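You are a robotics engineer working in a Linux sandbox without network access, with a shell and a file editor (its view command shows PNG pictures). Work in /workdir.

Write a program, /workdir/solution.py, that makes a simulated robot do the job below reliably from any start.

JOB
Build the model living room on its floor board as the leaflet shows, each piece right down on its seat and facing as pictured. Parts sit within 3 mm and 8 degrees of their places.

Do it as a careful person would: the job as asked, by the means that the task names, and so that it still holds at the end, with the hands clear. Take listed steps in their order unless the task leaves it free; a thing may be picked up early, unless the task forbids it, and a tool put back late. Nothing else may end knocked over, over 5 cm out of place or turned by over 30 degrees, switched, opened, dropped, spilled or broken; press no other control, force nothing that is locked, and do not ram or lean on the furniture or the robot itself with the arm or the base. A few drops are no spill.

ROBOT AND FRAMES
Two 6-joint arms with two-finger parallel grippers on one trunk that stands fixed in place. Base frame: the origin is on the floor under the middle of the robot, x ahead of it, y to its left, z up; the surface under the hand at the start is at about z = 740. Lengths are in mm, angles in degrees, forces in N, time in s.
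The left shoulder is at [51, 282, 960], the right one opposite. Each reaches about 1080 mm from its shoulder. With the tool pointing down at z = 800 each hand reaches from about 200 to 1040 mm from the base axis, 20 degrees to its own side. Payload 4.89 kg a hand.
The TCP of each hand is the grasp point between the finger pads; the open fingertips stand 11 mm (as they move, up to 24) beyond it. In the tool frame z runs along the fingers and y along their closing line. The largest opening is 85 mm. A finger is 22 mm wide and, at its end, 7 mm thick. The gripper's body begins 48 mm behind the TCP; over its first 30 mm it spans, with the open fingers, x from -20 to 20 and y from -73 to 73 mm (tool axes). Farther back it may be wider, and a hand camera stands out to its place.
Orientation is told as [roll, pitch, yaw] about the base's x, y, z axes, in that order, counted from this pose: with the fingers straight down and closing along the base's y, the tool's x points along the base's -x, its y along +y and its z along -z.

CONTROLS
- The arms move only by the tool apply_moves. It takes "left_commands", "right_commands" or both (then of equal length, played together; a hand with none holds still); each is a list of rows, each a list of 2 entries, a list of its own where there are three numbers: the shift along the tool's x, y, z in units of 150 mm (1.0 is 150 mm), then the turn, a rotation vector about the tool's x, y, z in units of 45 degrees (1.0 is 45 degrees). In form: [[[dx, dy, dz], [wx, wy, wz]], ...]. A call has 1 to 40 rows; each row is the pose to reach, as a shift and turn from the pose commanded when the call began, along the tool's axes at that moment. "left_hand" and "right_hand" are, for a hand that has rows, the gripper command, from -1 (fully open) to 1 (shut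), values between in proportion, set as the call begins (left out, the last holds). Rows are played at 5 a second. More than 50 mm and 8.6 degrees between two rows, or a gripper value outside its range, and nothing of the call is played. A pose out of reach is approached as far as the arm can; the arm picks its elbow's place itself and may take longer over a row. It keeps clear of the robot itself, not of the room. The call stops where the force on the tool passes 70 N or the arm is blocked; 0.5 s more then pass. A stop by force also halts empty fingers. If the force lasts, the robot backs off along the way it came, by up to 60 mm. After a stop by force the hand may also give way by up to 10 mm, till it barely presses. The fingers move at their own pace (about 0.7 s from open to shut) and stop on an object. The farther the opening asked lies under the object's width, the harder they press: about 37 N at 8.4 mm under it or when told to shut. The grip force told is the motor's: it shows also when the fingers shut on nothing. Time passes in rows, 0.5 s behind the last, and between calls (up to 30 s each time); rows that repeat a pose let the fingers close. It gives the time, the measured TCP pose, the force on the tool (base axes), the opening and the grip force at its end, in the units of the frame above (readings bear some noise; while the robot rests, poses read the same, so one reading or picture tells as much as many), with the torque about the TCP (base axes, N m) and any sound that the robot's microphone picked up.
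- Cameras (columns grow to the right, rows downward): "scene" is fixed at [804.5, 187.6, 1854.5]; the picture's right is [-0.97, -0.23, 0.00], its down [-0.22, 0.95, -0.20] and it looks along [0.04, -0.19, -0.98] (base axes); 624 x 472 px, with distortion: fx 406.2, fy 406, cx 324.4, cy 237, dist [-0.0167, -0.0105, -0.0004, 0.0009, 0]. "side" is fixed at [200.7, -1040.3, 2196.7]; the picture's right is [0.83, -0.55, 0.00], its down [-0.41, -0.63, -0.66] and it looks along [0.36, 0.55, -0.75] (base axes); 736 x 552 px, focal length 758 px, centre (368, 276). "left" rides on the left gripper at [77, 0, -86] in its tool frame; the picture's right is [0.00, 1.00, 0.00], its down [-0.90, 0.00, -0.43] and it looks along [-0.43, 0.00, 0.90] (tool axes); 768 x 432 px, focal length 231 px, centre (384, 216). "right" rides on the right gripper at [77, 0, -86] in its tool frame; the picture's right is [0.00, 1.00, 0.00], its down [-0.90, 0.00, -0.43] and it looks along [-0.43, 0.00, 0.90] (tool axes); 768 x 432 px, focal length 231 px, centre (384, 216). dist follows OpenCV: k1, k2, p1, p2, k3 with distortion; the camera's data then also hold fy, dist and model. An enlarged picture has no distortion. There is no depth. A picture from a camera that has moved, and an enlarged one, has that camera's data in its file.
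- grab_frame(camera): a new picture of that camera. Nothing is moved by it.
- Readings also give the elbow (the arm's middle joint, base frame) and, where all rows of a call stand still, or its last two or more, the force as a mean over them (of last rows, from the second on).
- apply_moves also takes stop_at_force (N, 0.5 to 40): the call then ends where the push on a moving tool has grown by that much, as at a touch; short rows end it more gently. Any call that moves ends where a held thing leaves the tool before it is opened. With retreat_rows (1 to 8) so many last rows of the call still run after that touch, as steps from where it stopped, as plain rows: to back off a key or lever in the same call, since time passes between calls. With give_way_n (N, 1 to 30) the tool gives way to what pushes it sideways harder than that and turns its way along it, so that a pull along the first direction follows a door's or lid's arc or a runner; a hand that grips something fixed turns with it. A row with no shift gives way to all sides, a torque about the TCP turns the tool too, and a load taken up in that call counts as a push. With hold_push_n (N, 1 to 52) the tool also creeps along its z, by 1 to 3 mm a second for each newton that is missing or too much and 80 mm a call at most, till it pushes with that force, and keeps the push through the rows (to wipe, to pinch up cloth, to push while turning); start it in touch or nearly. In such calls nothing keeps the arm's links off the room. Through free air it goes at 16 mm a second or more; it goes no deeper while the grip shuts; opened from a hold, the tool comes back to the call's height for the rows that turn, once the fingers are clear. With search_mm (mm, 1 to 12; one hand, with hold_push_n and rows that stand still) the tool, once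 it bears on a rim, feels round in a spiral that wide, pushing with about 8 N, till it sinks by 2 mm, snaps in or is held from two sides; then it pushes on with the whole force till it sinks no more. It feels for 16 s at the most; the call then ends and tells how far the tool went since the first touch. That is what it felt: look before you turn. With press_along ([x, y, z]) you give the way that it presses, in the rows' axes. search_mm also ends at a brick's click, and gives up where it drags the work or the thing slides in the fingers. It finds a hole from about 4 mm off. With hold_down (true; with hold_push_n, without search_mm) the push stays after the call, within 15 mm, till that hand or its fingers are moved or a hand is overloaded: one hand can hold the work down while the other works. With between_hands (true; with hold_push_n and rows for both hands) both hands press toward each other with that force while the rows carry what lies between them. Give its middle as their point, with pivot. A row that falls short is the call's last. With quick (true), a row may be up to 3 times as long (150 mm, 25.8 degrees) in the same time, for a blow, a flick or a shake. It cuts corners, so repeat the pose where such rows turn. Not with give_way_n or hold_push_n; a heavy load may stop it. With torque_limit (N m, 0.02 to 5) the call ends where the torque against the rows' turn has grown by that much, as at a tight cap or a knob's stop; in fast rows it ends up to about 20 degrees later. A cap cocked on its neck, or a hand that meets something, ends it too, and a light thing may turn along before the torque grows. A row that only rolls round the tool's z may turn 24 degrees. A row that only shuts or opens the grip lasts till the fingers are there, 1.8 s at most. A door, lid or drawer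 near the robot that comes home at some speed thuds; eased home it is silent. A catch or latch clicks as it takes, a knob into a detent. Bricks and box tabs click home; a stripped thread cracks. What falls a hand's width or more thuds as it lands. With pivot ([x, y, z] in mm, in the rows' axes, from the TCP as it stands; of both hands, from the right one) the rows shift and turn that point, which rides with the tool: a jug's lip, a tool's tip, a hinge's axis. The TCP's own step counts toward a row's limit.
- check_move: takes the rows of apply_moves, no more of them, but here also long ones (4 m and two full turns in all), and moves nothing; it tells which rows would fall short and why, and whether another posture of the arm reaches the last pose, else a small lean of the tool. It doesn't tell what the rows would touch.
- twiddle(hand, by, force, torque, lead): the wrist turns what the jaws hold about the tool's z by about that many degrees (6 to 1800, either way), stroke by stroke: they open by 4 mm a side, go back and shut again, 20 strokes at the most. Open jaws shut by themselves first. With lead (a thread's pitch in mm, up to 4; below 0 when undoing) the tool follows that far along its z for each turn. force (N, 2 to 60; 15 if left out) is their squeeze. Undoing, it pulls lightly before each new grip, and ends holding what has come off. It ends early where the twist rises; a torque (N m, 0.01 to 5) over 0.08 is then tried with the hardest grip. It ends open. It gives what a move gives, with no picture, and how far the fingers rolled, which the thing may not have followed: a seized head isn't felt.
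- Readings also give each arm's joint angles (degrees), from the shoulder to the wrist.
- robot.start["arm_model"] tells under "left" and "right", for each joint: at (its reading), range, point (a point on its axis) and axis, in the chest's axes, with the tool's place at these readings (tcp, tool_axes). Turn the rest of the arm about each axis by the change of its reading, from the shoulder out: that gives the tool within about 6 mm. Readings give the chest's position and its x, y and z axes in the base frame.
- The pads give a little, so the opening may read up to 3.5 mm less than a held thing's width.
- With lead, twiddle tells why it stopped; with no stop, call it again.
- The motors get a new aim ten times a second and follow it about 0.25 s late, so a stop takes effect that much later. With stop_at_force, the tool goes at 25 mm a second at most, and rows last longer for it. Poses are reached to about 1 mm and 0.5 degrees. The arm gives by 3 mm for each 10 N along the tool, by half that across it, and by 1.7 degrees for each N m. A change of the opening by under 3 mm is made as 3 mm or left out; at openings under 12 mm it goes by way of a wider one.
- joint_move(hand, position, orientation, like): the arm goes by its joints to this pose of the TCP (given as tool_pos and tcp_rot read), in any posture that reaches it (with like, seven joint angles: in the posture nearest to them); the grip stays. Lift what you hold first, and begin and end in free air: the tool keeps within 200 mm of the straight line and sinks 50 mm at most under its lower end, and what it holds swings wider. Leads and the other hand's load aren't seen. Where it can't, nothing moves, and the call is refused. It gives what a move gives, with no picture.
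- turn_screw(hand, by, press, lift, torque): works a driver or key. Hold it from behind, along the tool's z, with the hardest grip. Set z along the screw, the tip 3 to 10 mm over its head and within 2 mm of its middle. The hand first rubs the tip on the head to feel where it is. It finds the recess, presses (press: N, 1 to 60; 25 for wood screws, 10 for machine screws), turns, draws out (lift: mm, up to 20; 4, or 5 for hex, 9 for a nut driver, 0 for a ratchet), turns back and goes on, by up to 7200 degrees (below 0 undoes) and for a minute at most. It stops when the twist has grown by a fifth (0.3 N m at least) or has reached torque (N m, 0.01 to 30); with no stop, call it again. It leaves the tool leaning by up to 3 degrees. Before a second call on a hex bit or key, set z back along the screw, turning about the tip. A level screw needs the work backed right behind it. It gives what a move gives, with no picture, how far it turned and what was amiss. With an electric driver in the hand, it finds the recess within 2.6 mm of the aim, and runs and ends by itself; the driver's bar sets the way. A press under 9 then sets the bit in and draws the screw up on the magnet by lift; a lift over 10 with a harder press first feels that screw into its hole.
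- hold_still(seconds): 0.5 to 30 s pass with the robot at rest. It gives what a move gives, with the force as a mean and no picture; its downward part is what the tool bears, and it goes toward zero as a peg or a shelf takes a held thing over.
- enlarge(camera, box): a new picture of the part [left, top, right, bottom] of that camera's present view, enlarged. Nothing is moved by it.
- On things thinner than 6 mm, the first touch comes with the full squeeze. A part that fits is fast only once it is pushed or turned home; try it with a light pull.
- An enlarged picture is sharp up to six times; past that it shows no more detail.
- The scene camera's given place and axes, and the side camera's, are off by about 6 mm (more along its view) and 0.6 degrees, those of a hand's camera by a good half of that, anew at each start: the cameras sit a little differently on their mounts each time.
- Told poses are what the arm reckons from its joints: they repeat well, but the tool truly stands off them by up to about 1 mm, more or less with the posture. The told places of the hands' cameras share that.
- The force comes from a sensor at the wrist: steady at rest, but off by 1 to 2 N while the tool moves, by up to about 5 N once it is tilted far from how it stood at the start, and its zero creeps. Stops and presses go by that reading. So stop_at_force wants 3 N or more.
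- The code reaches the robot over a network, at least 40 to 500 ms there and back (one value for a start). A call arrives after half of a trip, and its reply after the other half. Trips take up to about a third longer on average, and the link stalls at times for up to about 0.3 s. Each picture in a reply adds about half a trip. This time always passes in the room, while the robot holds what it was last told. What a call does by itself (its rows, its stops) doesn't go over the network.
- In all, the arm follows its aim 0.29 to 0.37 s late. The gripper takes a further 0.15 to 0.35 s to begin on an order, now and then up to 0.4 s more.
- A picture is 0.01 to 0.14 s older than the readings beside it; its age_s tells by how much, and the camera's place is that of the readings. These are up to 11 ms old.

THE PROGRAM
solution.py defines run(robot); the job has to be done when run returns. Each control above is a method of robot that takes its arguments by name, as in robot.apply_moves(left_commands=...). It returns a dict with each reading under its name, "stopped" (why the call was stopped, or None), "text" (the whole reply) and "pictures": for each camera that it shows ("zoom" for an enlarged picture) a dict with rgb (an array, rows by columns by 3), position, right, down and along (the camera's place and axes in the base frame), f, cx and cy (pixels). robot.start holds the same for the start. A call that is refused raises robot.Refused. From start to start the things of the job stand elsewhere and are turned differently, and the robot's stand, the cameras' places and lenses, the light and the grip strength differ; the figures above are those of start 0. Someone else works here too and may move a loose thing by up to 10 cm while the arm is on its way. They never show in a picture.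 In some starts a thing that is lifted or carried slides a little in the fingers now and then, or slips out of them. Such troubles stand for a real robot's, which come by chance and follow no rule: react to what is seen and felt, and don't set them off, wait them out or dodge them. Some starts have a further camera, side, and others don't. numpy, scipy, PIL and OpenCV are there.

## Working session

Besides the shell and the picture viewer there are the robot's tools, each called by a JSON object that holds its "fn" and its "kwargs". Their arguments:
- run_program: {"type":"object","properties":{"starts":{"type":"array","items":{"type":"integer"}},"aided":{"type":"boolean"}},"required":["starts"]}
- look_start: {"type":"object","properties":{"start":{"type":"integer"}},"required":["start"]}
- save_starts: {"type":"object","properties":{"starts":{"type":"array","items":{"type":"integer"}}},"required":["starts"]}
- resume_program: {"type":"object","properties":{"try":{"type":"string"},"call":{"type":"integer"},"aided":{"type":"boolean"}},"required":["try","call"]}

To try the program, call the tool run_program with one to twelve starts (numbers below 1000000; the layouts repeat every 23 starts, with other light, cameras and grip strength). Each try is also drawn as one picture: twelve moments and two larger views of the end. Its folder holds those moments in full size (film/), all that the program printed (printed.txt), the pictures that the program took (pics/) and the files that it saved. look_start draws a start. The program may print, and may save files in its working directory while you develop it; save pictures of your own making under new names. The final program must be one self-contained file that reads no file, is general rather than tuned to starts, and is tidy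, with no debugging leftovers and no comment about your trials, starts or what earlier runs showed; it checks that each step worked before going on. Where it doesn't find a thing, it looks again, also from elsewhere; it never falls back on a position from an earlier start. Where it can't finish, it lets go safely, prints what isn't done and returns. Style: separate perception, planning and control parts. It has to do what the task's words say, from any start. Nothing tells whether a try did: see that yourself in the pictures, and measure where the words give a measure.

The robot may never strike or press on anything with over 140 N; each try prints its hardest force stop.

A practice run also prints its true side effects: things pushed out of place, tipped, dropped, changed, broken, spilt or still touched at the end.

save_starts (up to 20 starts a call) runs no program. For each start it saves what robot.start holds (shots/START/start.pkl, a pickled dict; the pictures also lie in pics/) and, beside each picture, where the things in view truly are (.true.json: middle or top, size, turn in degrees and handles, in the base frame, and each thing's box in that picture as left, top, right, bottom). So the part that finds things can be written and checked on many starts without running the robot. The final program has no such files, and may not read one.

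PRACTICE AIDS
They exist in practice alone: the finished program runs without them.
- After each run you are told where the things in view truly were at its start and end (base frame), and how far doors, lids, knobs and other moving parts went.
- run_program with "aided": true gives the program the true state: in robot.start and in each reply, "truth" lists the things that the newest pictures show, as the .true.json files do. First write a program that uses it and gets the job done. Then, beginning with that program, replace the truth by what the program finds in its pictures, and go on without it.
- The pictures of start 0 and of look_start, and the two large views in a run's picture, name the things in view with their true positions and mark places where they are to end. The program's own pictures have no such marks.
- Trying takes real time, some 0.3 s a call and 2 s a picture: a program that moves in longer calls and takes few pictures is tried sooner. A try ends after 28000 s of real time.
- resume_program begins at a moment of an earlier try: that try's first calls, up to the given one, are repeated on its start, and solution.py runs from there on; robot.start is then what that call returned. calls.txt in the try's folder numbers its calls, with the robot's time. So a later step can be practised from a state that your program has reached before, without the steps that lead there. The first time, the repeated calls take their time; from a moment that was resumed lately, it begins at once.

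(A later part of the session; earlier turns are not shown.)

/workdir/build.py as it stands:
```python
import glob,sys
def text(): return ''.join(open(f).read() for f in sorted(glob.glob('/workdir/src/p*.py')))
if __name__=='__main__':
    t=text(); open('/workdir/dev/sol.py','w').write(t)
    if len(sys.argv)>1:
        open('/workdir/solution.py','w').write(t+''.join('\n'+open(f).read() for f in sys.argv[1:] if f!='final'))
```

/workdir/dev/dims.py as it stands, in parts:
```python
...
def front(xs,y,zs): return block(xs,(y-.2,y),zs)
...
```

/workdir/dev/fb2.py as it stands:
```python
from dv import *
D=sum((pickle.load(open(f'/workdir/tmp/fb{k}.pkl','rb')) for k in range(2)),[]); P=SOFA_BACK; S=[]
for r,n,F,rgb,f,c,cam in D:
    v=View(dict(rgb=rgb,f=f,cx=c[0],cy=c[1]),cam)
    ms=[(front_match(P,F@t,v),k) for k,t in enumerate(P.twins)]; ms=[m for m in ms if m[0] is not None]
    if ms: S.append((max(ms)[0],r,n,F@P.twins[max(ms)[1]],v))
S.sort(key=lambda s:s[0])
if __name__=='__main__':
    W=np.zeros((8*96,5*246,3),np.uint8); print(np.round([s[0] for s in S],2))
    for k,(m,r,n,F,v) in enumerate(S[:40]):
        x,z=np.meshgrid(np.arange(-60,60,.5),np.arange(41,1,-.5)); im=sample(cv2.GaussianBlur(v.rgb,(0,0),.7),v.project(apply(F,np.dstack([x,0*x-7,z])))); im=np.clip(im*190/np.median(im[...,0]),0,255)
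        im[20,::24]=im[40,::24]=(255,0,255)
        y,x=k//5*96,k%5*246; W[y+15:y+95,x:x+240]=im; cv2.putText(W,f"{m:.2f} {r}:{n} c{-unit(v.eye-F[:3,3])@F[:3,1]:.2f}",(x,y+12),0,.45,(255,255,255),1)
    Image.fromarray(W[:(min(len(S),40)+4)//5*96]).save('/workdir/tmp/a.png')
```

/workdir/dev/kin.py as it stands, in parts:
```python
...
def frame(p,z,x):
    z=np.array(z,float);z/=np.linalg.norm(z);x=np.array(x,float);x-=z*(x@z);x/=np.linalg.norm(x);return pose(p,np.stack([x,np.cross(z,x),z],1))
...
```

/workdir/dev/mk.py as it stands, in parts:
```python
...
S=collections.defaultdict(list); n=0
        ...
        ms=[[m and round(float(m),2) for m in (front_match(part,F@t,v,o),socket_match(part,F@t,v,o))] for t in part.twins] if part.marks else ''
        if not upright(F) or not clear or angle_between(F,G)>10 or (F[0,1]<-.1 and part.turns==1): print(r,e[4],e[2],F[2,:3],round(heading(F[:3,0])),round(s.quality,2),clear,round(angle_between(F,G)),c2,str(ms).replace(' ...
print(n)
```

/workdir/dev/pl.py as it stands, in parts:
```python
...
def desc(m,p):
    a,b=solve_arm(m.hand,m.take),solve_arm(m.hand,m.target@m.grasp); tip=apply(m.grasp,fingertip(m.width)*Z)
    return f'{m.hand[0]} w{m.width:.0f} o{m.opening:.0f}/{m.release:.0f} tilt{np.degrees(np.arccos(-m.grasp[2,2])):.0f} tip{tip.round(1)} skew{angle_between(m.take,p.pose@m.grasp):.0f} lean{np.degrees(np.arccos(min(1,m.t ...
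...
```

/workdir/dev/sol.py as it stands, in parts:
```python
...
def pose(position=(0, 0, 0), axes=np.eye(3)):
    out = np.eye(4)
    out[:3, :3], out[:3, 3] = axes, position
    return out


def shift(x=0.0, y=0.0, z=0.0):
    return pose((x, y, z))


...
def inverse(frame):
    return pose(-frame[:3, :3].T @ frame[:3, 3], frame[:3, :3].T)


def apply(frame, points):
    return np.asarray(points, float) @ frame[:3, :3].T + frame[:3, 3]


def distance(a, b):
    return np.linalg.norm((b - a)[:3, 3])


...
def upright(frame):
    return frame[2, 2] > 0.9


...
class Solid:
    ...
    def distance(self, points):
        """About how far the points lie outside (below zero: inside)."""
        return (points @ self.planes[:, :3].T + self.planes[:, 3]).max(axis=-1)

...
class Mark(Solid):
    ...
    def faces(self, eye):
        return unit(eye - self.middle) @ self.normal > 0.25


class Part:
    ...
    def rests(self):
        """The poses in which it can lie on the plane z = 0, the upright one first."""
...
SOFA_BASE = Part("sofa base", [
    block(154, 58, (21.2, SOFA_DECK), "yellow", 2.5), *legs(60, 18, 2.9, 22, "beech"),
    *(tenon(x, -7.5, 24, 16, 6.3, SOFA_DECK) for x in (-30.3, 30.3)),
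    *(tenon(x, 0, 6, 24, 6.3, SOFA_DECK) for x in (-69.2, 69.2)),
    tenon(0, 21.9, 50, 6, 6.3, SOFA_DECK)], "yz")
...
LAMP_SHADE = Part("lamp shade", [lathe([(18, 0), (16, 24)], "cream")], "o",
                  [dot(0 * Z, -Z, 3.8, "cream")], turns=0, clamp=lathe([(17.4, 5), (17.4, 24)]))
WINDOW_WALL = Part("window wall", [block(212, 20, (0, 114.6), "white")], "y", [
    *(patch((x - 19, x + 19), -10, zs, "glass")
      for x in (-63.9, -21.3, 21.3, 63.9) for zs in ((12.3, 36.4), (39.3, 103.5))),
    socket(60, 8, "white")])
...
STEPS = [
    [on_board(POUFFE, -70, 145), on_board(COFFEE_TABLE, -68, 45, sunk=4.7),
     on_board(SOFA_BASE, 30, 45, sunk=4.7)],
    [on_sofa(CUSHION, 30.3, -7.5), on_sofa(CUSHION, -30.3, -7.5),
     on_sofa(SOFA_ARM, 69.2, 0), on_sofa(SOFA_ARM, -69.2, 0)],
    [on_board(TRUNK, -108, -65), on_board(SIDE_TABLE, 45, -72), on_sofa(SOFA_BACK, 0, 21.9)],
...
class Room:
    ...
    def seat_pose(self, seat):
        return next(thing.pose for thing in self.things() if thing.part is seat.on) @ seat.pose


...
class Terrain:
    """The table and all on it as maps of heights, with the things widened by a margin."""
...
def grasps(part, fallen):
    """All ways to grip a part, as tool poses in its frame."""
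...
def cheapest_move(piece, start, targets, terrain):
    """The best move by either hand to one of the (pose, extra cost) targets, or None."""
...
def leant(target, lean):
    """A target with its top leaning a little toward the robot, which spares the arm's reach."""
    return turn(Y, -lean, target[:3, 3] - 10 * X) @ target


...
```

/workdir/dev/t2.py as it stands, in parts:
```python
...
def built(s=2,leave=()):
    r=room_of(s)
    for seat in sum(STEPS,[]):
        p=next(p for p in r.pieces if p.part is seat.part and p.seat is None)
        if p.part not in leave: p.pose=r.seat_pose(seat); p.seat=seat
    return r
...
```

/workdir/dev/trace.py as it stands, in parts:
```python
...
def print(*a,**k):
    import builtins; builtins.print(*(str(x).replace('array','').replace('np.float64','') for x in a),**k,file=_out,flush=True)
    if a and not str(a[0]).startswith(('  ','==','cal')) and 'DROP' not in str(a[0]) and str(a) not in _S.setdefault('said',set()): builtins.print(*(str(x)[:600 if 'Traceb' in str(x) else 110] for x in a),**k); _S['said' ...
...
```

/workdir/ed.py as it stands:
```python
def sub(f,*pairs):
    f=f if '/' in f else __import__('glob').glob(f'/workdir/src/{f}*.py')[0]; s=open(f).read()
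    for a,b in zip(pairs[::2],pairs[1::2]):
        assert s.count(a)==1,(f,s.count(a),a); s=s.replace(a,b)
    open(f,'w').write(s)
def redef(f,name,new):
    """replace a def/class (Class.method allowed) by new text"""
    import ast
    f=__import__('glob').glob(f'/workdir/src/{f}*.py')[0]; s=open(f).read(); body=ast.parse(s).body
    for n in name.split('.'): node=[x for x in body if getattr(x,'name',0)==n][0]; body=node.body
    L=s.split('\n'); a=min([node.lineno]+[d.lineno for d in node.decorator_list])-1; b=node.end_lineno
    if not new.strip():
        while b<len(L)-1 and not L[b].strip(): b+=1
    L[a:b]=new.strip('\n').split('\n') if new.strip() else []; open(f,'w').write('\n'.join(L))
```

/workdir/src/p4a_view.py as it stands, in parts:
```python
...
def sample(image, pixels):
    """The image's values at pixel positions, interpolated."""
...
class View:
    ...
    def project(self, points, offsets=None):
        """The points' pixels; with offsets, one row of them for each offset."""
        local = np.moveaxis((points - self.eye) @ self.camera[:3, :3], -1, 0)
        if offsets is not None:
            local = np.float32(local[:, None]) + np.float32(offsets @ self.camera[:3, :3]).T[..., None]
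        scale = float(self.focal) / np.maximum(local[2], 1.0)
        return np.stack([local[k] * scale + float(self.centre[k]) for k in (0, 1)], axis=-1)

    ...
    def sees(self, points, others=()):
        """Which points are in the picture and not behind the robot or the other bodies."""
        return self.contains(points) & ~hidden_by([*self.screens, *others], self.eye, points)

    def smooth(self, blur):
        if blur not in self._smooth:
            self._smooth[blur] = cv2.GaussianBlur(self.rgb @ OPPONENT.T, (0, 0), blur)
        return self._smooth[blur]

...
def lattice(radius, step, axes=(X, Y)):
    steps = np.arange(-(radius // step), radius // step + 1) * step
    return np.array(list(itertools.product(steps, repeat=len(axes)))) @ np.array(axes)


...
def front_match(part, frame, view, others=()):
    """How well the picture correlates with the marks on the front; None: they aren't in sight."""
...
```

View /workdir/tmp/a.png

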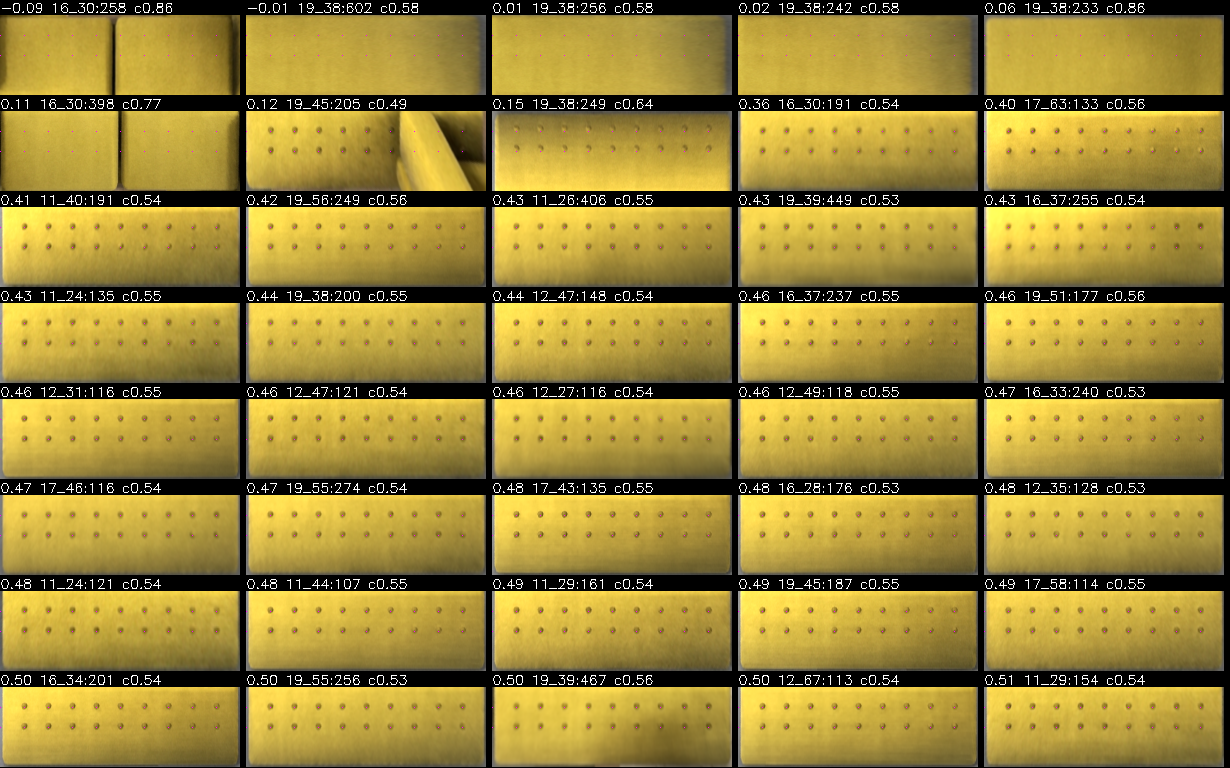

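```bash
cd /workdir && cat > tmp/e1.py <<'E'
from ed import *
redef('p4a','front_match','''def front_match(part, frame, view, others=()):
    """How well the picture correlates with the marks on the front; None: they aren't in sight."""
    def detail(image):
        fine, coarse = (cv2.GaussianBlur(image * seen, (0, 0), blur)[seen]
                        / cv2.GaussianBlur(np.float32(seen), (0, 0), blur)[seen]
                        for blur in (1.2, min(2 * part.front[0].radius / step, 9)))
        return fine - coarse

    def correlation(depth):
        pixels = view.project(points + depth * frame[:3, 1])
        light = np.tanh(detail(np.log(sample(view.smooth(0.8)[..., 0], pixels) + 8)) / 0.1)
        return np.mean(marks * light) / np.sqrt(np.mean(marks ** 2) * (np.mean(light ** 2) + 0.01))

    if not (part.front and part.front[0].faces(apply(inverse(frame), view.eye))):
        return None
    body, step = part.solids[0], part.radius / 70
    grid = body.middle + lattice(part.radius, step, (X, Z))
    grid = grid.reshape(round(len(grid) ** 0.5), -1, 3)
    pattern = np.zeros(grid.shape[:2], np.float32)
    for mark in part.front:
        pattern[mark.distance(grid + Y * (mark.middle - body.middle)) < 0] = mark.contrast
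    points, seen = apply(frame, grid), body.distance(grid) < -4
    seen[seen] = view.sees(points[seen], others)
    if seen[pattern != 0].mean() < 0.4:
        return None
    marks = detail(pattern)
    return max(map(correlation, (-1, 0, 1)))
''')
E
PYTHONPATH=. python3 tmp/e1.py && python3 build.py && cd dev && python3 fb2.py && python3 - <<'E'
s=open('mk.py').read()
s=s.replace("        if not upright(F) or","        if part.front and upright(F): S[e[2]].append(ms[0][0] if ms[0][0] is not None else -2+max([m[0] for m in ms if m[0] is not None]+[-1]))\n        if upright(F) and part.socket: S['top'].append(max(m[1] or 0 for m in ms))\n        if")
s+="for k,v in S.items(): v=np.sort(v); print(k,v[v<-1][-5:]+2,v[v>-1][:5],v[-3:])\n"
open('mk2.py','w').write(s)
E
(python3 mk2.py 19_38 19_45 17_41 17_43 12_27 12_31 12_49 > ../tmp/m1.txt & python3 mk2.py 19_51 19_55 19_56 17_42 17_46 17_58 17_63 > ../tmp/m2.txt; wait); cat ../tmp/m1.txt ../tmp/m2.txt | sed 's/  */ /g' | awk '{k=$1 $3 $4 $5 $6 $7 $8; if(!s[k]++)print}' | cut -c1-170
```

```text
[-0.07 -0.02  0.    0.01  0.01  0.06  0.13  0.16  0.3   0.31  0.32  0.33  0.33  0.34  0.34  0.35  0.35  0.35  0.35  0.35  0.35  0.35  0.36  0.36  0.36  0.36  0.36  0.36
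  0.37  0.37  0.37  0.37  0.37  0.38  0.38  0.38  0.38  0.38  0.39  0.39  0.39  0.4   0.41  0.41  0.41  0.41  0.42  0.45]
19_38 148 trunk [0. 0. 1.] 96 0.92 True 0 True [[-, -], [-, 0.04], [0.06, -], [0.19, 0.01], [-, 0.01], [0.06, -], [-, -], [0.11, 0.04]]
19_38 200 sofa back [0. 0. 1.] 63 0.99 False 0 False [[-, -], [0.35, 0.02], [-, 0.02], [0.19, -]]
19_38 242 sofa back [1. 0. 0.] 60 0.85 False 0 False [[-, -], [-0.0, -], [-, -], [0.0, -]]
19_38 249 sofa back [ 0. 0. -1.] -180 0.76 False 0 False [[-, 0.97], [0.09, -], [-, -], [0.16, 0.97]]
19_38 256 sofa back [-1. 0. 0.] 60 0.65 False 0 False [[-, -], [0.01, -], [-, -], [0.0, -]]
19_38 312 sofa back [-1. 0. 0.] 59 0.67 False 0 False [[-, -], [0.01, -], [-, -], [0.0, -]]
19_38 419 sideboard [0. 0. 1.] 90 0.93 True 0 True [[-, -], [0.07, 0.01], [-, 0.01], [-0.08, -]]
19_38 466 fireplace wall [0. 0. 1.] -102 0.95 False 0 False [[0.25, -], [-, 0.0], [-0.04, 0.0], [-, -]]
19_38 497 window wall [0. 0. 1.] -99 0.86 False 0 False [[0.24, -], [-, 0.0], [0.28, 0.0], [-, -]]
19_38 540 window wall [0. 0. 1.] -89 0.74 False 0 False [[0.23, -], [-, 0.0], [0.26, 0.0], [-, -]]
19_38 572 window wall [0. 0. 1.] -90 0.75 False 0 False [[0.27, -], [-, 0.01], [0.31, 0.01], [-, -]]
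19_45 18 window wall [0. 0. 1.] -98 0.85 False 0 False [[0.26, -], [-, 0.0], [0.29, 0.0], [-, -]]
19_45 145 trunk [0. 0. 1.] 82 0.96 True 0 True [[-, -], [-, 0.01], [0.05, -], [0.16, 0.0], [-, 0.0], [-0.03, -], [-, -], [0.02, 0.01]]
19_45 152 trunk [0. 0. 1.] 90 0.91 True 0 True [[-, -], [-, 0.01], [0.04, -], [0.16, 0.01], [-, 0.01], [-0.01, -], [-, -], [0.04, 0.01]]
19_45 169 trunk [0. 0. 1.] 100 0.93 True 0 True [[-, -], [-, 0.01], [0.06, -], [0.17, 0.01], [-, 0.01], [-0.01, -], [-, -], [0.06, 0.01]]
19_45 187 sofa back [0. 0. 1.] -76 0.99 False 0 False [[0.2, -], [-, 0.04], [0.38, 0.04], [-, -]]
19_45 205 sofa back [ 0. -0. 1.] 92 0.98 True 0 True [[-, -], [0.11, 0.03], [-, 0.03], [0.09, -]]
19_45 247 sideboard [0. 0. 1.] 95 0.96 True 0 True [[-, -], [0.08, 0.0], [-, 0.0], [-0.06, -]]
19_45 308 fireplace wall [0. 0. 1.] -95 0.93 False 0 False [[0.21, -], [-, 0.0], [-0.02, 0.0], [-, -]]
19_45 428 window wall [0. 0. 1.] -110 0.74 False 0 False [[0.27, -], [-, 0.0], [0.31, 0.0], [-, -]]
19_45 621 fireplace wall [-1. 0. 0.] 0 0.79 False 0 False [[-, -], [-0.09, -], [-, -], [0.01, -]]
17_41 98 trunk [0. 0. 1.] 60 0.96 True 0 True [[-, -], [-, 0.01], [0.0, -], [0.15, 0.02], [-, 0.02], [0.0, -], [-, -], [0.06, 0.01]]
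17_41 116 sofa back [0. 0. 1.] -94 0.99 False 0 False [[0.23, -], [-, 0.02], [0.4, 0.02], [-, -]]
17_41 136 sideboard [0. 0. 1.] 84 0.94 True 0 True [[-, -], [0.07, 0.01], [-, 0.01], [-0.09, -]]
17_43 18 window wall [0. 0. 1.] -94 0.86 False 0 False [[0.24, -], [-, 0.0], [0.28, 0.0], [-, -]]
17_43 117 trunk [0. 0. 1.] 78 0.96 True 0 True [[-, -], [-, 0.03], [0.03, -], [0.16, 0.01], [-, 0.01], [0.0, -], [-, -], [0.06, 0.03]]
17_43 135 sofa back [0. 0. 1.] 102 0.99 False 0 False [[-, -], [0.39, 0.01], [-, 0.01], [0.2, -]]
17_43 155 sideboard [0. 0. 1.] 94 0.96 True 0 True [[-, -], [0.07, 0.0], [-, 0.0], [-0.06, -]]
12_27 98 trunk [-0. -0. 1.] 93 0.95 True 0 True [[-, -], [-, 0.01], [0.02, -], [0.19, 0.02], [-, 0.02], [0.02, -], [-, -], [0.08, 0.01]]
12_27 116 sofa back [-0. -0. 1.] 88 0.99 False 0 False [[-, -], [0.39, 0.02], [-, 0.02], [0.19, -]]
12_27 118 window wall [0. 0. 1.] -90 0.76 False 0 False [[0.21, -], [-, 0.0], [0.23, 0.0], [-, -]]
12_27 123 sofa back [0. 0. 1.] -92 0.86 False 0 False [[0.21, -], [-, 0.01], [0.37, 0.01], [-, -]]
12_27 143 sideboard [-0. -0. 1.] 96 0.96 True 0 True [[-, -], [0.07, 0.0], [-, 0.0], [-0.09, -]]
12_27 203 fireplace wall [ 0. -0. 1.] -87 0.93 False 0 False [[0.27, -], [-, 0.0], [-0.03, 0.0], [-, -]]
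12_31 98 trunk [-0. -0. 1.] 72 0.97 True 0 True [[-, -], [-, 0.05], [0.03, -], [0.15, 0.02], [-, 0.02], [0.0, -], [-, -], [0.05, 0.05]]
12_31 116 sofa back [-0. -0. 1.] 96 0.99 False 0 False [[-, -], [0.35, 0.02], [-, 0.02], [0.18, -]]
12_31 136 sideboard [-0. -0. 1.] 98 0.96 True 0 True [[-, -], [0.07, 0.02], [-, 0.02], [-0.08, -]]
12_31 143 sideboard [ 0. -0. 1.] 45 0.95 True 0 True [[-, -], [0.08, 0.04], [-, 0.04], [-0.1, -]]
12_31 170 fireplace wall [0. 0. 1.] -93 0.92 False 0 False [[0.27, -], [-, 0.01], [-0.02, 0.01], [-, -]]
12_31 186 window wall [ 0. -0. 1.] -112 0.73 False 0 False [[0.2, -], [-, 0.0], [0.24, 0.0], [-, -]]
12_49 18 window wall [-0. 0. 1.] -96 0.84 False 0 False [[0.26, -], [-, 0.0], [0.3, 0.0], [-, -]]
12_49 100 trunk [ 0. -0. 1.] 58 0.94 True 0 True [[-, -], [-, 0.13], [0.1, -], [0.2, 0.03], [-, 0.03], [0.01, -], [-, -], [0.05, 0.13]]
12_49 118 sofa back [-0. -0. 1.] 75 0.99 False 0 False [[-, -], [0.35, 0.03], [-, 0.03], [0.2, -]]
12_49 140 sideboard [-0. -0. 1.] 90 0.94 True 0 True [[-, -], [0.07, 0.04], [-, 0.04], [-0.07, -]]
12_49 204 fireplace wall [0. 0. 1.] -89 0.94 False 0 False [[0.26, -], [-, 0.01], [-0.03, 0.01], [-, -]]
217
top [] [0. 0. 0. 0. 0.] [0.08 0.08 0.13]
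trunk [0.16 0.17 0.19 0.19 0.2 ] [] [-1.81 -1.81 -1.8 ]
sofa back [0.35 0.35 0.35 0.39 0.39] [0.2 0.21 0.23] [0.2 0.21 0.23]
sideboard [0.07 0.08 0.08 0.08 0.09] [] [-1.92 -1.92 -1.91]
fireplace wall [] [0.21 0.25 0.26 0.27 0.27] [0.32 0.33 0.34]
window wall [] [0.2 0.21 0.23 0.23 0.24] [0.31 0.32 0.33]
19_51 18 window wall [0. 0. 1.] -100 0.85 False 0 False [[0.25, -], [-, 0.0], [0.29, 0.0], [-, -]]
19_51 102 trunk [0. 0. 1.] 52 0.96 True 0 True [[-, -], [-, 0.0], [0.0, -], [0.17, 0.01], [-, 0.01], [0.02, -], [-, -], [0.07, 0.0]]
19_51 119 trunk [0. 0. 1.] 100 0.94 True 0 True [[-, -], [-, 0.01], [0.03, -], [0.18, 0.01], [-, 0.01], [0.04, -], [-, -], [0.09, 0.01]]
19_51 137 trunk [-0. -0. 1.] 97 0.95 True 0 True [[-, -], [-, 0.01], [0.03, -], [0.19, 0.01], [-, 0.01], [0.03, -], [-, -], [0.08, 0.01]]
19_51 177 sofa back [0. 0. 1.] 99 0.99 False 0 False [[-, -], [0.36, 0.02], [-, 0.02], [0.18, -]]
19_51 233 sideboard [0. 0. 1.] 102 0.95 True 0 True [[-, -], [0.07, 0.01], [-, 0.01], [-0.04, -]]
19_51 298 fireplace wall [-0. 0.98 -0.21] -93 0.94 True 0 True [[-, 0.98], [0.03, -], [-, -], [0.02, 0.98]]
19_51 330 fireplace wall [-1. 0. 0.] 0 0.81 False 0 False [[-, -], [-0.1, -], [-, -], [-0.01, -]]
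19_51 348 fireplace wall [-1. -0. 0.] -12 0.88 False 0 False [[-, -], [-0.1, -], [-, -], [-0.02, -]]
19_51 388 window wall [0. 0. 1.] 89 0.67 False 0 False [[-, -], [0.21, 0.0], [-, 0.0], [0.17, -]]
19_51 429 window wall [0. 0. 1.] 90 0.65 False 0 False [[-, -], [0.21, 0.0], [-, 0.0], [0.17, -]]
19_51 455 window wall [0. 0. 1.] -90 0.75 False 0 False [[0.28, -], [-, 0.0], [0.32, 0.0], [-, -]]
19_51 473 fireplace wall [0. 0. 1.] -180 0.83 False 0 False [[0.25, -], [-, 0.0], [-0.07, 0.0], [-, -]]
19_55 165 trunk [0. 0. 1.] 79 0.96 True 0 True [[-, -], [-, 0.01], [0.07, -], [0.17, 0.01], [-, 0.01], [-0.01, -], [-, -], [0.04, 0.01]]
19_55 192 trunk [-1. 0. 0.] 1 0.85 False 0 False [[-, -], [-, 0.02], [-, -], [-0.08, -], [-, -], [-0.16, -], [-, -], [-, 0.02]]
19_55 199 trunk [0. 0. 1.] 60 0.92 True 0 True [[-, -], [-, 0.02], [0.05, -], [0.16, 0.01], [-, 0.01], [-0.0, -], [-, -], [0.05, 0.02]]
19_55 256 sofa back [0. 0. 1.] -102 0.99 False 0 False [[0.22, -], [-, 0.02], [0.41, 0.02], [-, -]]
19_55 274 sofa back [0. 0. 1.] 90 0.82 False 0 False [[-, -], [0.37, 0.01], [-, 0.01], [0.18, -]]
19_55 296 sideboard [0. 0. 1.] 86 0.93 True 0 True [[-, -], [0.08, 0.01], [-, 0.01], [-0.07, -]]
19_55 300 fireplace wall [0. 0. 1.] 90 0.91 False 0 False [[-, -], [-0.07, 0.0], [-, 0.0], [0.17, -]]
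19_55 307 sideboard [0. 0. 1.] 86 0.92 True 0 True [[-, -], [0.09, 0.01], [-, 0.01], [-0.06, -]]
19_55 314 sideboard [0. 0. 1.] 90 0.93 True 0 True [[-, -], [0.08, 0.01], [-, 0.01], [-0.07, -]]
19_55 452 window wall [0. 0. 1.] 59 0.72 False 0 False [[-, -], [0.24, 0.0], [-, 0.0], [0.2, -]]
19_56 18 window wall [0. 0. 1.] -96 0.86 False 0 False [[0.27, -], [-, 0.0], [0.3, 0.0], [-, -]]
19_56 211 trunk [0. 0. 1.] 68 0.97 True 0 True [[-, -], [-, 0.01], [0.02, -], [0.16, 0.01], [-, 0.01], [0.01, -], [-, -], [0.06, 0.01]]
19_56 249 sofa back [0. 0. 1.] 100 0.99 False 0 False [[-, -], [0.36, 0.02], [-, 0.02], [0.19, -]]
19_56 269 sideboard [0. 0. 1.] 94 0.96 True 0 True [[-, -], [0.08, 0.0], [-, 0.0], [-0.09, -]]
19_56 296 sideboard [1. 0. 0.] -60 0.91 False 0 False [[0.26, -], [-, -], [-0.02, -], [-, -]]
19_56 427 fireplace wall [0. 0. 1.] -101 0.92 False 0 False [[0.21, -], [-, 0.01], [-0.03, 0.01], [-, -]]
17_42 96 trunk [0. 0. 1.] 87 0.96 True 0 True [[-, -], [-, 0.02], [0.06, -], [0.16, 0.02], [-, 0.02], [0.01, -], [-, -], [0.06, 0.02]]
17_42 114 sofa back [0. 0. 1.] -90 0.99 False 0 False [[0.2, -], [-, 0.02], [0.38, 0.02], [-, -]]
17_42 121 sofa back [0. 0. 1.] 90 0.8 False 0 False [[-, -], [0.35, 0.01], [-, 0.01], [0.18, -]]
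17_42 141 sideboard [0. 0. 1.] 80 0.95 True 0 True [[-, -], [0.08, 0.01], [-, 0.01], [-0.05, -]]
17_42 168 fireplace wall [0. 0. 1.] -87 0.96 False 0 False [[0.26, -], [-, 0.0], [-0.03, 0.0], [-, -]]
17_42 175 fireplace wall [0. 0. 1.] -90 0.96 False 0 False [[0.27, -], [-, 0.0], [-0.03, 0.0], [-, -]]
17_46 18 fireplace wall [0. 0. 1.] -114 0.93 False 0 False [[0.25, -], [-, 0.02], [-0.0, 0.02], [-, -]]
17_46 98 trunk [0. 0. 1.] 112 0.94 True 0 True [[-, -], [-, 0.01], [0.05, -], [0.15, 0.03], [-, 0.03], [-0.01, -], [-, -], [0.05, 0.01]]
17_46 116 sofa back [0. 0. 1.] -114 0.85 False 0 False [[0.21, -], [-, 0.03], [0.42, 0.03], [-, -]]
17_46 123 sofa back [0. 0. 1.] -90 0.83 False 0 False [[0.22, -], [-, 0.01], [0.38, 0.01], [-, -]]
17_46 143 sideboard [0. 0. 1.] 94 0.93 True 0 True [[-, -], [0.07, 0.01], [-, 0.01], [-0.07, -]]
17_46 186 window wall [0. 0. 1.] -80 0.77 False 0 False [[0.25, -], [-, 0.0], [0.29, 0.0], [-, -]]
17_58 96 trunk [0. 0. 1.] 64 0.95 True 0 True [[-, -], [-, 0.02], [0.01, -], [0.17, 0.02], [-, 0.02], [0.02, -], [-, -], [0.08, 0.02]]
17_58 114 sofa back [0. 0. 1.] 71 0.85 False 0 False [[-, -], [0.35, 0.01], [-, 0.01], [0.19, -]]
17_58 134 sideboard [0. 0. 1.] 100 0.95 True 0 True [[-, -], [0.08, 0.01], [-, 0.01], [-0.09, -]]
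17_58 161 fireplace wall [0. 0. 1.] -103 0.95 False 0 False [[0.27, -], [-, 0.01], [-0.03, 0.01], [-, -]]
17_63 115 trunk [0. 0. 1.] 58 0.98 True 0 True [[-, -], [-, 0.02], [0.0, -], [0.15, 0.01], [-, 0.01], [-0.01, -], [-, -], [0.05, 0.02]]
17_63 133 sofa back [0. 0. 1.] -58 0.99 False 0 False [[0.21, -], [-, 0.01], [0.3, 0.01], [-, -]]
17_63 153 sideboard [0. 0. 1.] 87 0.95 True 0 True [[-, -], [0.07, 0.0], [-, 0.0], [-0.08, -]]
17_63 180 fireplace wall [0. 0. 1.] -107 0.93 False 0 False [[0.24, -], [-, 0.0], [-0.04, 0.0], [-, -]]
17_63 196 window wall [0. 0. 1.] -93 0.79 False 0 False [[0.21, -], [-, 0.0], [0.24, 0.0], [-, -]]
180
window wall [0.21 0.21 0.22 0.22 0.24] [0.21 0.25 0.25 0.25 0.27] [0.3 0.3 0.3]
top [] [0. 0. 0. 0. 0.] [0.05 0.06 0.07]
trunk [0.17 0.17 0.17 0.18 0.19] [] [-1.83 -1.82 -1.81]
sofa back [0.35 0.35 0.36 0.36 0.37] [0.2 0.21 0.21 0.22 0.22] [0.21 0.22 0.22]
fireplace wall [0.17] [0.21 0.22 0.24 0.25 0.25] [0.3 0.33 0.34]
```

```bash
cd /workdir && cat > tmp/e1.py <<'E'
from ed import *
sub('p4a','''    points, seen = apply(frame, grid), body.distance(grid) < -4
''','''    points, seen = apply(frame, grid + Y * part.front[0].middle), body.distance(grid) < -4
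''')
E
PYTHONPATH=. python3 tmp/e1.py && python3 build.py && cd dev && python3 fb2.py && (python3 mk2.py 19_38 19_45 17_41 17_43 12_27 12_31 12_49 > ../tmp/m1.txt & python3 mk2.py 19_51 19_55 19_56 17_42 17_46 17_58 17_63 > ../tmp/m2.txt; wait); cat ../tmp/m1.txt ../tmp/m2.txt | sed 's/  */ /g' | grep -v "True 0 True" | cut -c1-150 | head -30
```

```text
[-0.08 -0.    0.01  0.02  0.04  0.1   0.24  0.33  0.61  0.63  0.63  0.64  0.65  0.65  0.65  0.65  0.65  0.65  0.66  0.66  0.66  0.66  0.66  0.66  0.67  0.67  0.67  0.67
  0.67  0.67  0.67  0.67  0.68  0.68  0.68  0.68  0.68  0.69  0.69  0.69  0.7   0.7   0.7   0.7   0.7   0.7   0.71  0.74]
19_38 242 sofa back [1. 0. 0.] 60 0.85 False 0 False [[-, -], [0.02, -], [-, -], [0.02, -]]
19_38 256 sofa back [-1. 0. 0.] 60 0.65 False 0 False [[-, -], [0.01, -], [-, -], [0.0, -]]
19_38 270 sofa back [-1. 0. 0.] 60 0.63 False 0 False [[-, -], [0.02, -], [-, -], [0.02, -]]
19_38 277 sofa back [ 0. 0. -1.] 0 0.8 False 0 False [[0.25, 0.97], [-, -], [0.32, -], [-, 0.97]]
19_38 284 sofa back [-1. 0. 0.] 60 0.71 False 0 False [[-, -], [0.03, -], [-, -], [0.0, -]]
19_38 298 sofa back [-1. 0. 0.] 60 0.68 False 0 False [[-, -], [0.02, -], [-, -], [0.01, -]]
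19_38 312 sofa back [-1. 0. 0.] 59 0.67 False 0 False [[-, -], [0.03, -], [-, -], [0.03, -]]
19_38 326 sofa back [-1. 0. 0.] 59 0.72 False 0 False [[-, -], [0.03, -], [-, -], [0.01, -]]
19_38 333 sofa back [ 0. 0. -1.] 0 0.77 False 0 False [[0.25, 0.97], [-, -], [0.31, -], [-, 0.97]]
19_38 340 sofa back [-1. 0. 0.] 59 0.69 False 0 False [[-, -], [-0.01, -], [-, -], [-0.01, -]]
19_38 354 sofa back [-1. 0. 0.] 60 0.65 False 0 False [[-, -], [0.01, -], [-, -], [0.0, -]]
19_38 368 sofa back [-1. 0. 0.] 60 0.7 False 0 False [[-, -], [0.01, -], [-, -], [0.01, -]]
19_38 382 sofa back [-1. 0. 0.] 60 0.61 False 0 False [[-, -], [-0.0, -], [-, -], [-0.01, -]]
19_38 389 sofa back [ 0. 0. -1.] 0 0.75 False 0 False [[0.23, 0.97], [-, -], [0.3, -], [-, 0.97]]
19_38 396 sofa back [-1. 0. 0.] 60 0.67 False 0 False [[-, -], [0.02, -], [-, -], [-0.0, -]]
19_38 602 sofa back [-1. 0. 0.] 59 0.71 False 0 False [[-, -], [-0.0, -], [-, -], [-0.0, -]]
19_38 616 sofa back [-1. 0. 0.] 59 0.71 False 0 False [[-, -], [0.02, -], [-, -], [-0.0, -]]
19_38 630 sofa back [-1. 0. 0.] 59 0.69 False 0 False [[-, -], [0.0, -], [-, -], [0.01, -]]
19_38 644 sofa back [-1. 0. 0.] 60 0.62 False 0 False [[-, -], [0.02, -], [-, -], [0.01, -]]
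19_38 658 sofa back [-1. 0. 0.] 60 0.66 False 0 False [[-, -], [0.01, -], [-, -], [0.0, -]]
19_38 672 sofa back [-1. 0. 0.] 60 0.63 False 0 False [[-, -], [0.0, -], [-, -], [-0.0, -]]
19_38 686 sofa back [-1. 0. 0.] 60 0.67 False 0 False [[-, -], [0.03, -], [-, -], [0.02, -]]
19_38 700 sofa back [-1. 0. 0.] 60 0.67 False 0 False [[-, -], [0.01, -], [-, -], [-0.01, -]]
19_38 714 sofa back [-1. 0. 0.] 60 0.69 False 0 False [[-, -], [0.02, -], [-, -], [0.02, -]]
19_38 728 sofa back [-1. 0. 0.] 59 0.65 False 0 False [[-, -], [0.01, -], [-, -], [0.01, -]]
19_38 742 sofa back [-1. 0. 0.] 60 0.66 False 0 False [[-, -], [0.01, -], [-, -], [-0.0, -]]
19_38 756 sofa back [-1. 0. 0.] 60 0.65 False 0 False [[-, -], [0.02, -], [-, -], [0.01, -]]
19_38 763 sofa back [ 0. 0. -1.] 0 0.8 False 0 False [[0.26, 0.97], [-, -], [0.31, -], [-, 0.97]]
19_38 770 sofa back [-1. 0. 0.] 60 0.68 False 0 False [[-, -], [0.02, -], [-, -], [0.01, -]]
19_38 784 sofa back [-1. 0. 0.] 60 0.65 False 0 False [[-, -], [0.01, -], [-, -], [0.01, -]]
```

```bash
cd /workdir && cat tmp/m1.txt tmp/m2.txt | sed 's/  */ /g' | grep -v "True 0 True" | grep -v "^19_38.*sofa back" | cut -c1-130 | head -24;  cat tmp/m1.txt tmp/m2.txt | grep "^1[27]_" | cut -c1-150 | head -5; cat dev/pl.py dev/fall.py dev/t2.py | cut -c1-220
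```

```text
217
top [] [0. 0. 0. 0. 0.] [0.08 0.08 0.13]
trunk [] [0.73 0.74 0.74 0.75 0.75] [0.75 0.76 0.76]
sofa back [] [0.38 0.65 0.66 0.67 0.67] [0.68 0.69 0.7 ]
sideboard [] [0.72 0.72 0.73 0.73 0.74] [0.75 0.75 0.76]
fireplace wall [] [0.85 0.86 0.86 0.86 0.86] [0.88 0.88 0.89]
window wall [] [0.46 0.48 0.52 0.53 0.54] [0.58 0.58 0.59]
180
window wall [] [0.47 0.48 0.48 0.49 0.49] [0.58 0.59 0.59]
top [] [0. 0. 0. 0. 0.] [0.05 0.06 0.07]
trunk [] [0.72 0.73 0.73 0.74 0.75] [0.75 0.76 0.76]
sofa back [] [0.61 0.65 0.66 0.67 0.68] [0.7 0.7 0.71]
sideboard [] [0.69 0.71 0.72 0.72 0.73] [0.74 0.75 0.76]
fireplace wall [] [0.83 0.84 0.86 0.86 0.86] [0.88 0.88 0.89]
from dv import *
def room_of(s):
    r=Room(); r.leaflet.pose,sh,r.board.pose=pickle.load(open('/workdir/dev/leaf.pkl','rb'))[s%23]; T=tposes(s)+[(LAMP_SHADE,sh)]
    r.centre=r.board.pose[:3,3].copy()
    for p in r.pieces:
        for i,(q,F) in enumerate(T):
            if q is p.part: p.pose=T.pop(i)[1]; break
    return r
def desc(m,p):
    a,b=solve_arm(m.hand,m.take),solve_arm(m.hand,m.target@m.grasp); tip=apply(m.grasp,fingertip(m.width)*Z)
    return f'{m.hand[0]} w{m.width:.0f} o{m.opening:.0f}/{m.release:.0f} tilt{np.degrees(np.arccos(-m.grasp[2,2])):.0f} tip{tip.round(1)} skew{angle_between(m.take,p.pose@m.grasp):.0f} lean{np.degrees(np.arccos(min(1,m.t
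if __name__=='__main__':
  V='-v' in sys.argv
  if V:
    for p in PARTS.values(): t=time.time(); print(p.name,len(grasps(p,False).costs),len(p.rests()),len(p.cloud),round(time.time()-t,1),end='; ')
  for s in [int(a) for a in sys.argv[1:] if a!='-v']:
    r=room_of(s); t0=time.time(); out=''
    for seat in sum(STEPS,[]):
        p=min((p for p in r.pieces if p.part is seat.part and p.seat is None and p.pose is not None),key=lambda p:distance(p.pose,r.seat_pose(seat)),default=None)
        if p is None:
            p=next(p for p in r.pieces if p.part is seat.part and p.seat is None); p.pose=r.seat_pose(seat); p.seat=seat; continue
        for k in range(5):
            t=time.time(); m,fin=plan(p,r.seat_pose(seat),r)
            if m is None:
                b=in_the_way(p,r.seat_pose(seat) if fin else p.pose,r); m=b and clearing_move(b,r)
                if not m: out+=f'\n  {p.part.name} NO PLAN {fin} {p.pose[:2,3]} {b and b.part.name}'; break
                out+=f'\n  {p.part.name} CLEAR {b.part.name} {m.target[:2,3].round()} {desc(m,b)} {time.time()-t:.0f}s'; b.pose=m.target; continue
            ro=route(m.hand,drawn_in(m.hand,shift(z=HOVER)@m.take,1),gate(m.hand,m.target@m.grasp,m.width,Load(p,inverse(m.grasp),m.width),Terrain(r,p)),m.width,Load(p,inverse(m.grasp),m.width),Terrain(r,p))
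            if V or not fin or ro is None or (m.cost>5 and p.part not in WALLS): out+=f'\n  {p.part.name} {"" if fin else m.target[:2,3].round()} {desc(m,p)} rows {ro and len(ro)} {time.time()-t:.0f}s'
            p.pose=m.target
            if fin: break
        p.pose=r.seat_pose(seat); p.seat=seat
    print('start',s,f'{time.time()-t0:.0f}s',out,flush=True)
from pl import *
names=sys.argv[1:]
for seat in {s.part:s for s in sum(STEPS,[])}.values():
    part=seat.part
    if names and not any(n in part.name for n in names): continue
    for rest in part.rests()[1:]:
        out=f'{part.name} up{rest[2,:3].round(1)} h{apply(rest,part.balance)[2]:.0f}:'; t=time.time()
        for yaw in (20,110,200,290):
            r=room_of(2)
            for q in r.pieces: q.pose=None
            p=next(q for q in r.pieces if q.part is part); p.pose=shift(880,280,740)@turn(Z,yaw)@rest; seq=''
            for k in range(4):
                m=clearing_move(p,r)
                if m is None: seq+='X'; break
                seq+=f'w{m.width:.0f}c{m.cost:.0f} '; p.pose=m.target
                if upright(p.pose): break
            out+=' | '+seq.strip()
        print(out,f'{time.time()-t:.0f}s',flush=True)
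from pl import *
def built(s=2,leave=()):
    r=room_of(s)
    for seat in sum(STEPS,[]):
        p=next(p for p in r.pieces if p.part is seat.part and p.seat is None)
        if p.part not in leave: p.pose=r.seat_pose(seat); p.seat=seat
    return r
if __name__=='__main__':
  for part in WALLS:
    r=built(2,[part]); p=next(p for p in r.pieces if p.part is part); T=Terrain(r,p)
    for rest in [x for x in part.rests() if abs(x[2,1])>.9][:1]:
        print(part.name,rest[2,:3])
        for x,y in itertools.product((590,650),(0,100,200,300)):
            out=''
            for a in range(0,360,10):
                p.pose=shift(x,y,740)@turn(Z,a)@rest
                out+='#' if two_handed_haul(p,p.pose,stood_up(p.pose,(x,y,740)),X,T) else '.'
            print(x,y,out)
```

```bash
cd /workdir/dev && (timeout 560 python3 fall.py "sofa base" coffee pouffe "side table" tree lamp cushion > ../tmp/f1.txt & timeout 560 python3 fall.py "sofa arm" trunk armchair sideboard "sofa back" > ../tmp/f2.txt; wait); cat ../tmp/f1.txt ../tmp/f2.txt | sed 's/  */ /g' | cut -c1-150
```

```text
pouffe up[ 1. 0.1 -0. ] h20: | w40c2 | w40c3 | w40c7 | w40c3 5s
pouffe up[ 0.8 0.1 -0.6] h22: | w40c1 w40c3 | w40c1 w40c11 | w40c1 w40c11 | w40c1 w40c3 18s
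pouffe up[-0. 0. -1.] h15: | w40c2 w40c7 | w40c2 w40c3 | w40c2 w40c7 | w40c2 w40c3 46s
coffee table up[1. 0. 0.2] h49: | w52c2 | w52c2 | w52c3 | w52c2 10s
coffee table up[0. 1. 0.2] h26: | w6c4 w52c2 | w6c4 w52c2 | w6c4 w52c2 | w6c4 w52c2 164s
coffee table up[-0. 0. -1.] h5: | w41c3 w52c2 | w41c3 w52c2 | w41c4 w52c2 | w41c3 w52c2 36s
sofa arm up[1. 0. 0.] h8: | w58c5 | w58c6 | w26c5 w15c3 | w58c5 12s
sofa arm up[0. 1. 0.] h29: | w15c3 | w26c5 w58c5 | w15c3 | w15c3 5s
sofa arm up[-0. 0. -1.] h13: | w58c5 w58c6 | w15c3 w15c3 | w58c5 w58c6 | w15c3 w15c3 16s
trunk up[1. 0. 0.] h25: | w30c2 | w30c3 | w30c3 w50c5 | w30c2 18s
trunk up[0. 1. 0.] h15: | w50c3 | w30c2 w30c2 | w50c2 | w50c2 8s
trunk up[ 0. -1. 0.] h15: | w50c2 | w50c2 | w50c3 | w50c0 w50c7 12s
trunk up[-1. 0. 0.] h25: | w30c2 w50c2 | w30c2 | w30c2 | w30c3 8s
trunk up[-0. 0. -1.] h15: | w30c2 w30c3 | w30c3 w30c3 | w50c3 w50c2 | w50c2 w50c2 20s
sofa back up[1. 0. 0.] h60: | w14c2 | w14c4 | w14c0 w14c2 | w14c2 19s
sofa back up[0. 1. 0.] h7: | w42c6 w14c2 | w42c5 w14c2 | w42c5 w14c2 | w42c5 w14c4 11s
sofa back up[ 0. -1. 0.] h7: | w42c5 w14c2 | w42c5 w14c4 | w42c6 w14c2 | w42c5 w14c2 23s
sofa back up[-1. 0. 0.] h60: | w14c0 w14c2 | w14c2 | w14c2 | w14c4 14s
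sofa back up[-0. 0. -1.] h21: | w14c2 w14c4 | w14c2 w14c2 | w14c3 w14c4 | w14c2 w14c2 24s
sideboard up[1. 0. 0.] h54: | w32c2 | w32c3 | w32c8 | w32c2 6s
sideboard up[0. 1. 0.] h16: | w70c3 w32c2 | w70c2 w32c2 | w70c2 w32c2 | w70c2 w32c2 12s
sideboard up[ 0. -1. 0.] h16: | w70c2 w32c2 | w70c2 w32c3 | w70c3 w32c2 | w70c2 w32c2 26s
sideboard up[-1. 0. 0.] h54: | w32c8 | w32c2 | w32c2 | w32c3 3s
sideboard up[-0. 0. -1.] h35: | w32c2 w32c2 | w32c3 w32c2 | w32c3 w32c4 | w32c2 w32c2 37s
armchair up[1. 0. 0.] h27: | w54c3 | w54c4 | w54c7 | w54c3 14s
armchair up[-1. 0. 0.] h27: | w54c7 | w54c3 | w54c3 | w54c4 5s
armchair up[ 0. -1. 0.] h24: | w56c2 | w56c2 | w56c3 | w56c7 5s
armchair up[0. 1. 0.] h30: | w56c2 | w56c9 | w56c2 | w56c2 5s
armchair up[-0. 0. -1.] h28: | w54c3 w54c4 | w54c3 w54c4 | w54c3 w54c4 | w54c3 w54c4 21s
```

```bash
cd /workdir/dev && cat > a7.py <<'E'
from t2 import *
np.set_printoptions(precision=1,suppress=True)
print([ (x[2,:3].round(1)) for x in SOFA_BASE.rests()],len(grasps(SOFA_BASE,True).costs))
for s in (2,):
  for part,leave in ((WINDOW_WALL,[WINDOW_WALL,LAMP_SHADE]),):
   for dx in (0,3,6,12):
    r=built(s,leave); p=next(p for p in r.pieces if p.part is part)
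    for t in [r.board]+[q for q in r.pieces if q.seat]: t.pose=shift(dx)@t.pose
    T=Terrain(r,p); seat=next(x for x in STEPS[-1] if x.part is part)
    for lean in (0,3,5):
        m=cheapest_move(p,None,[(leant(r.seat_pose(seat),lean),0)],T)
        print(s,part.name,r.board.pose[0,3].round(1),lean,m and desc(m._replace(take=m.target@m.grasp),p),flush=True)
E
timeout 500 python3 a7.py; grep -h "^cal" ../runs/01[1-9]*/trace.txt | sed 's/.*\] \[\([ 0-9.-]*\)\] pads.*/\1/' | awk '{printf "%s ",$1}'
```

```text
[array([0., 0., 1.]), array([0. , 0.9, 0.4]), array([ 0. , -0.9,  0.4]), array([0., 1., 0.]), array([ 0., -1.,  0.]), array([-0.,  0., -1.])] 84180
2 window wall 867.8 0 None
2 window wall 867.8 3 l w20 o31/31 tilt60 tip[-80.    0.   96.3] skew9 lean3 sl8/8 j6 88/88 c4.7
2 window wall 867.8 5 r w20 o31/31 tilt45 tip[56.   0.  99.3] skew10 lean5 sl9/9 j6 93/93 c3.8
2 window wall 870.8 0 None
2 window wall 870.8 3 l w20 o31/31 tilt60 tip[-80.    0.   96.3] skew9 lean3 sl5/5 j6 88/88 c5.3
2 window wall 870.8 5 l w20 o31/31 tilt50 tip[-80.    0.   93.3] skew10 lean5 sl11/11 j6 -89/-89 c4.1
2 window wall 873.8 0 None
2 window wall 873.8 3 l w20 o31/31 tilt65 tip[-80.    0.   96.3] skew9 lean3 sl3/3 j6 86/86 c6.2
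2 window wall 873.8 5 l w20 o31/31 tilt55 tip[-80.    0.   93.3] skew10 lean5 sl9/9 j6 89/89 c4.4
2 window wall 879.8 0 None
2 window wall 879.8 3 None
2 window wall 879.8 5 l w20 o31/31 tilt60 tip[-80.    0.   96.3] skew10 lean5 sl4/4 j6 88/88 c5.6
864.8 864.9 864.8 864.9 866.1 865.0 864.7 865.0 864.4 865.5 865.2 864.2 864.6 864.9 864.5 864.8 864.6 865.3 865.4 864.4 864.6 864.3 865.1 864.5 864.5 864.4 864.4 864.1 865.3 864.0 864.4 864.6 864.4 864.9 
```

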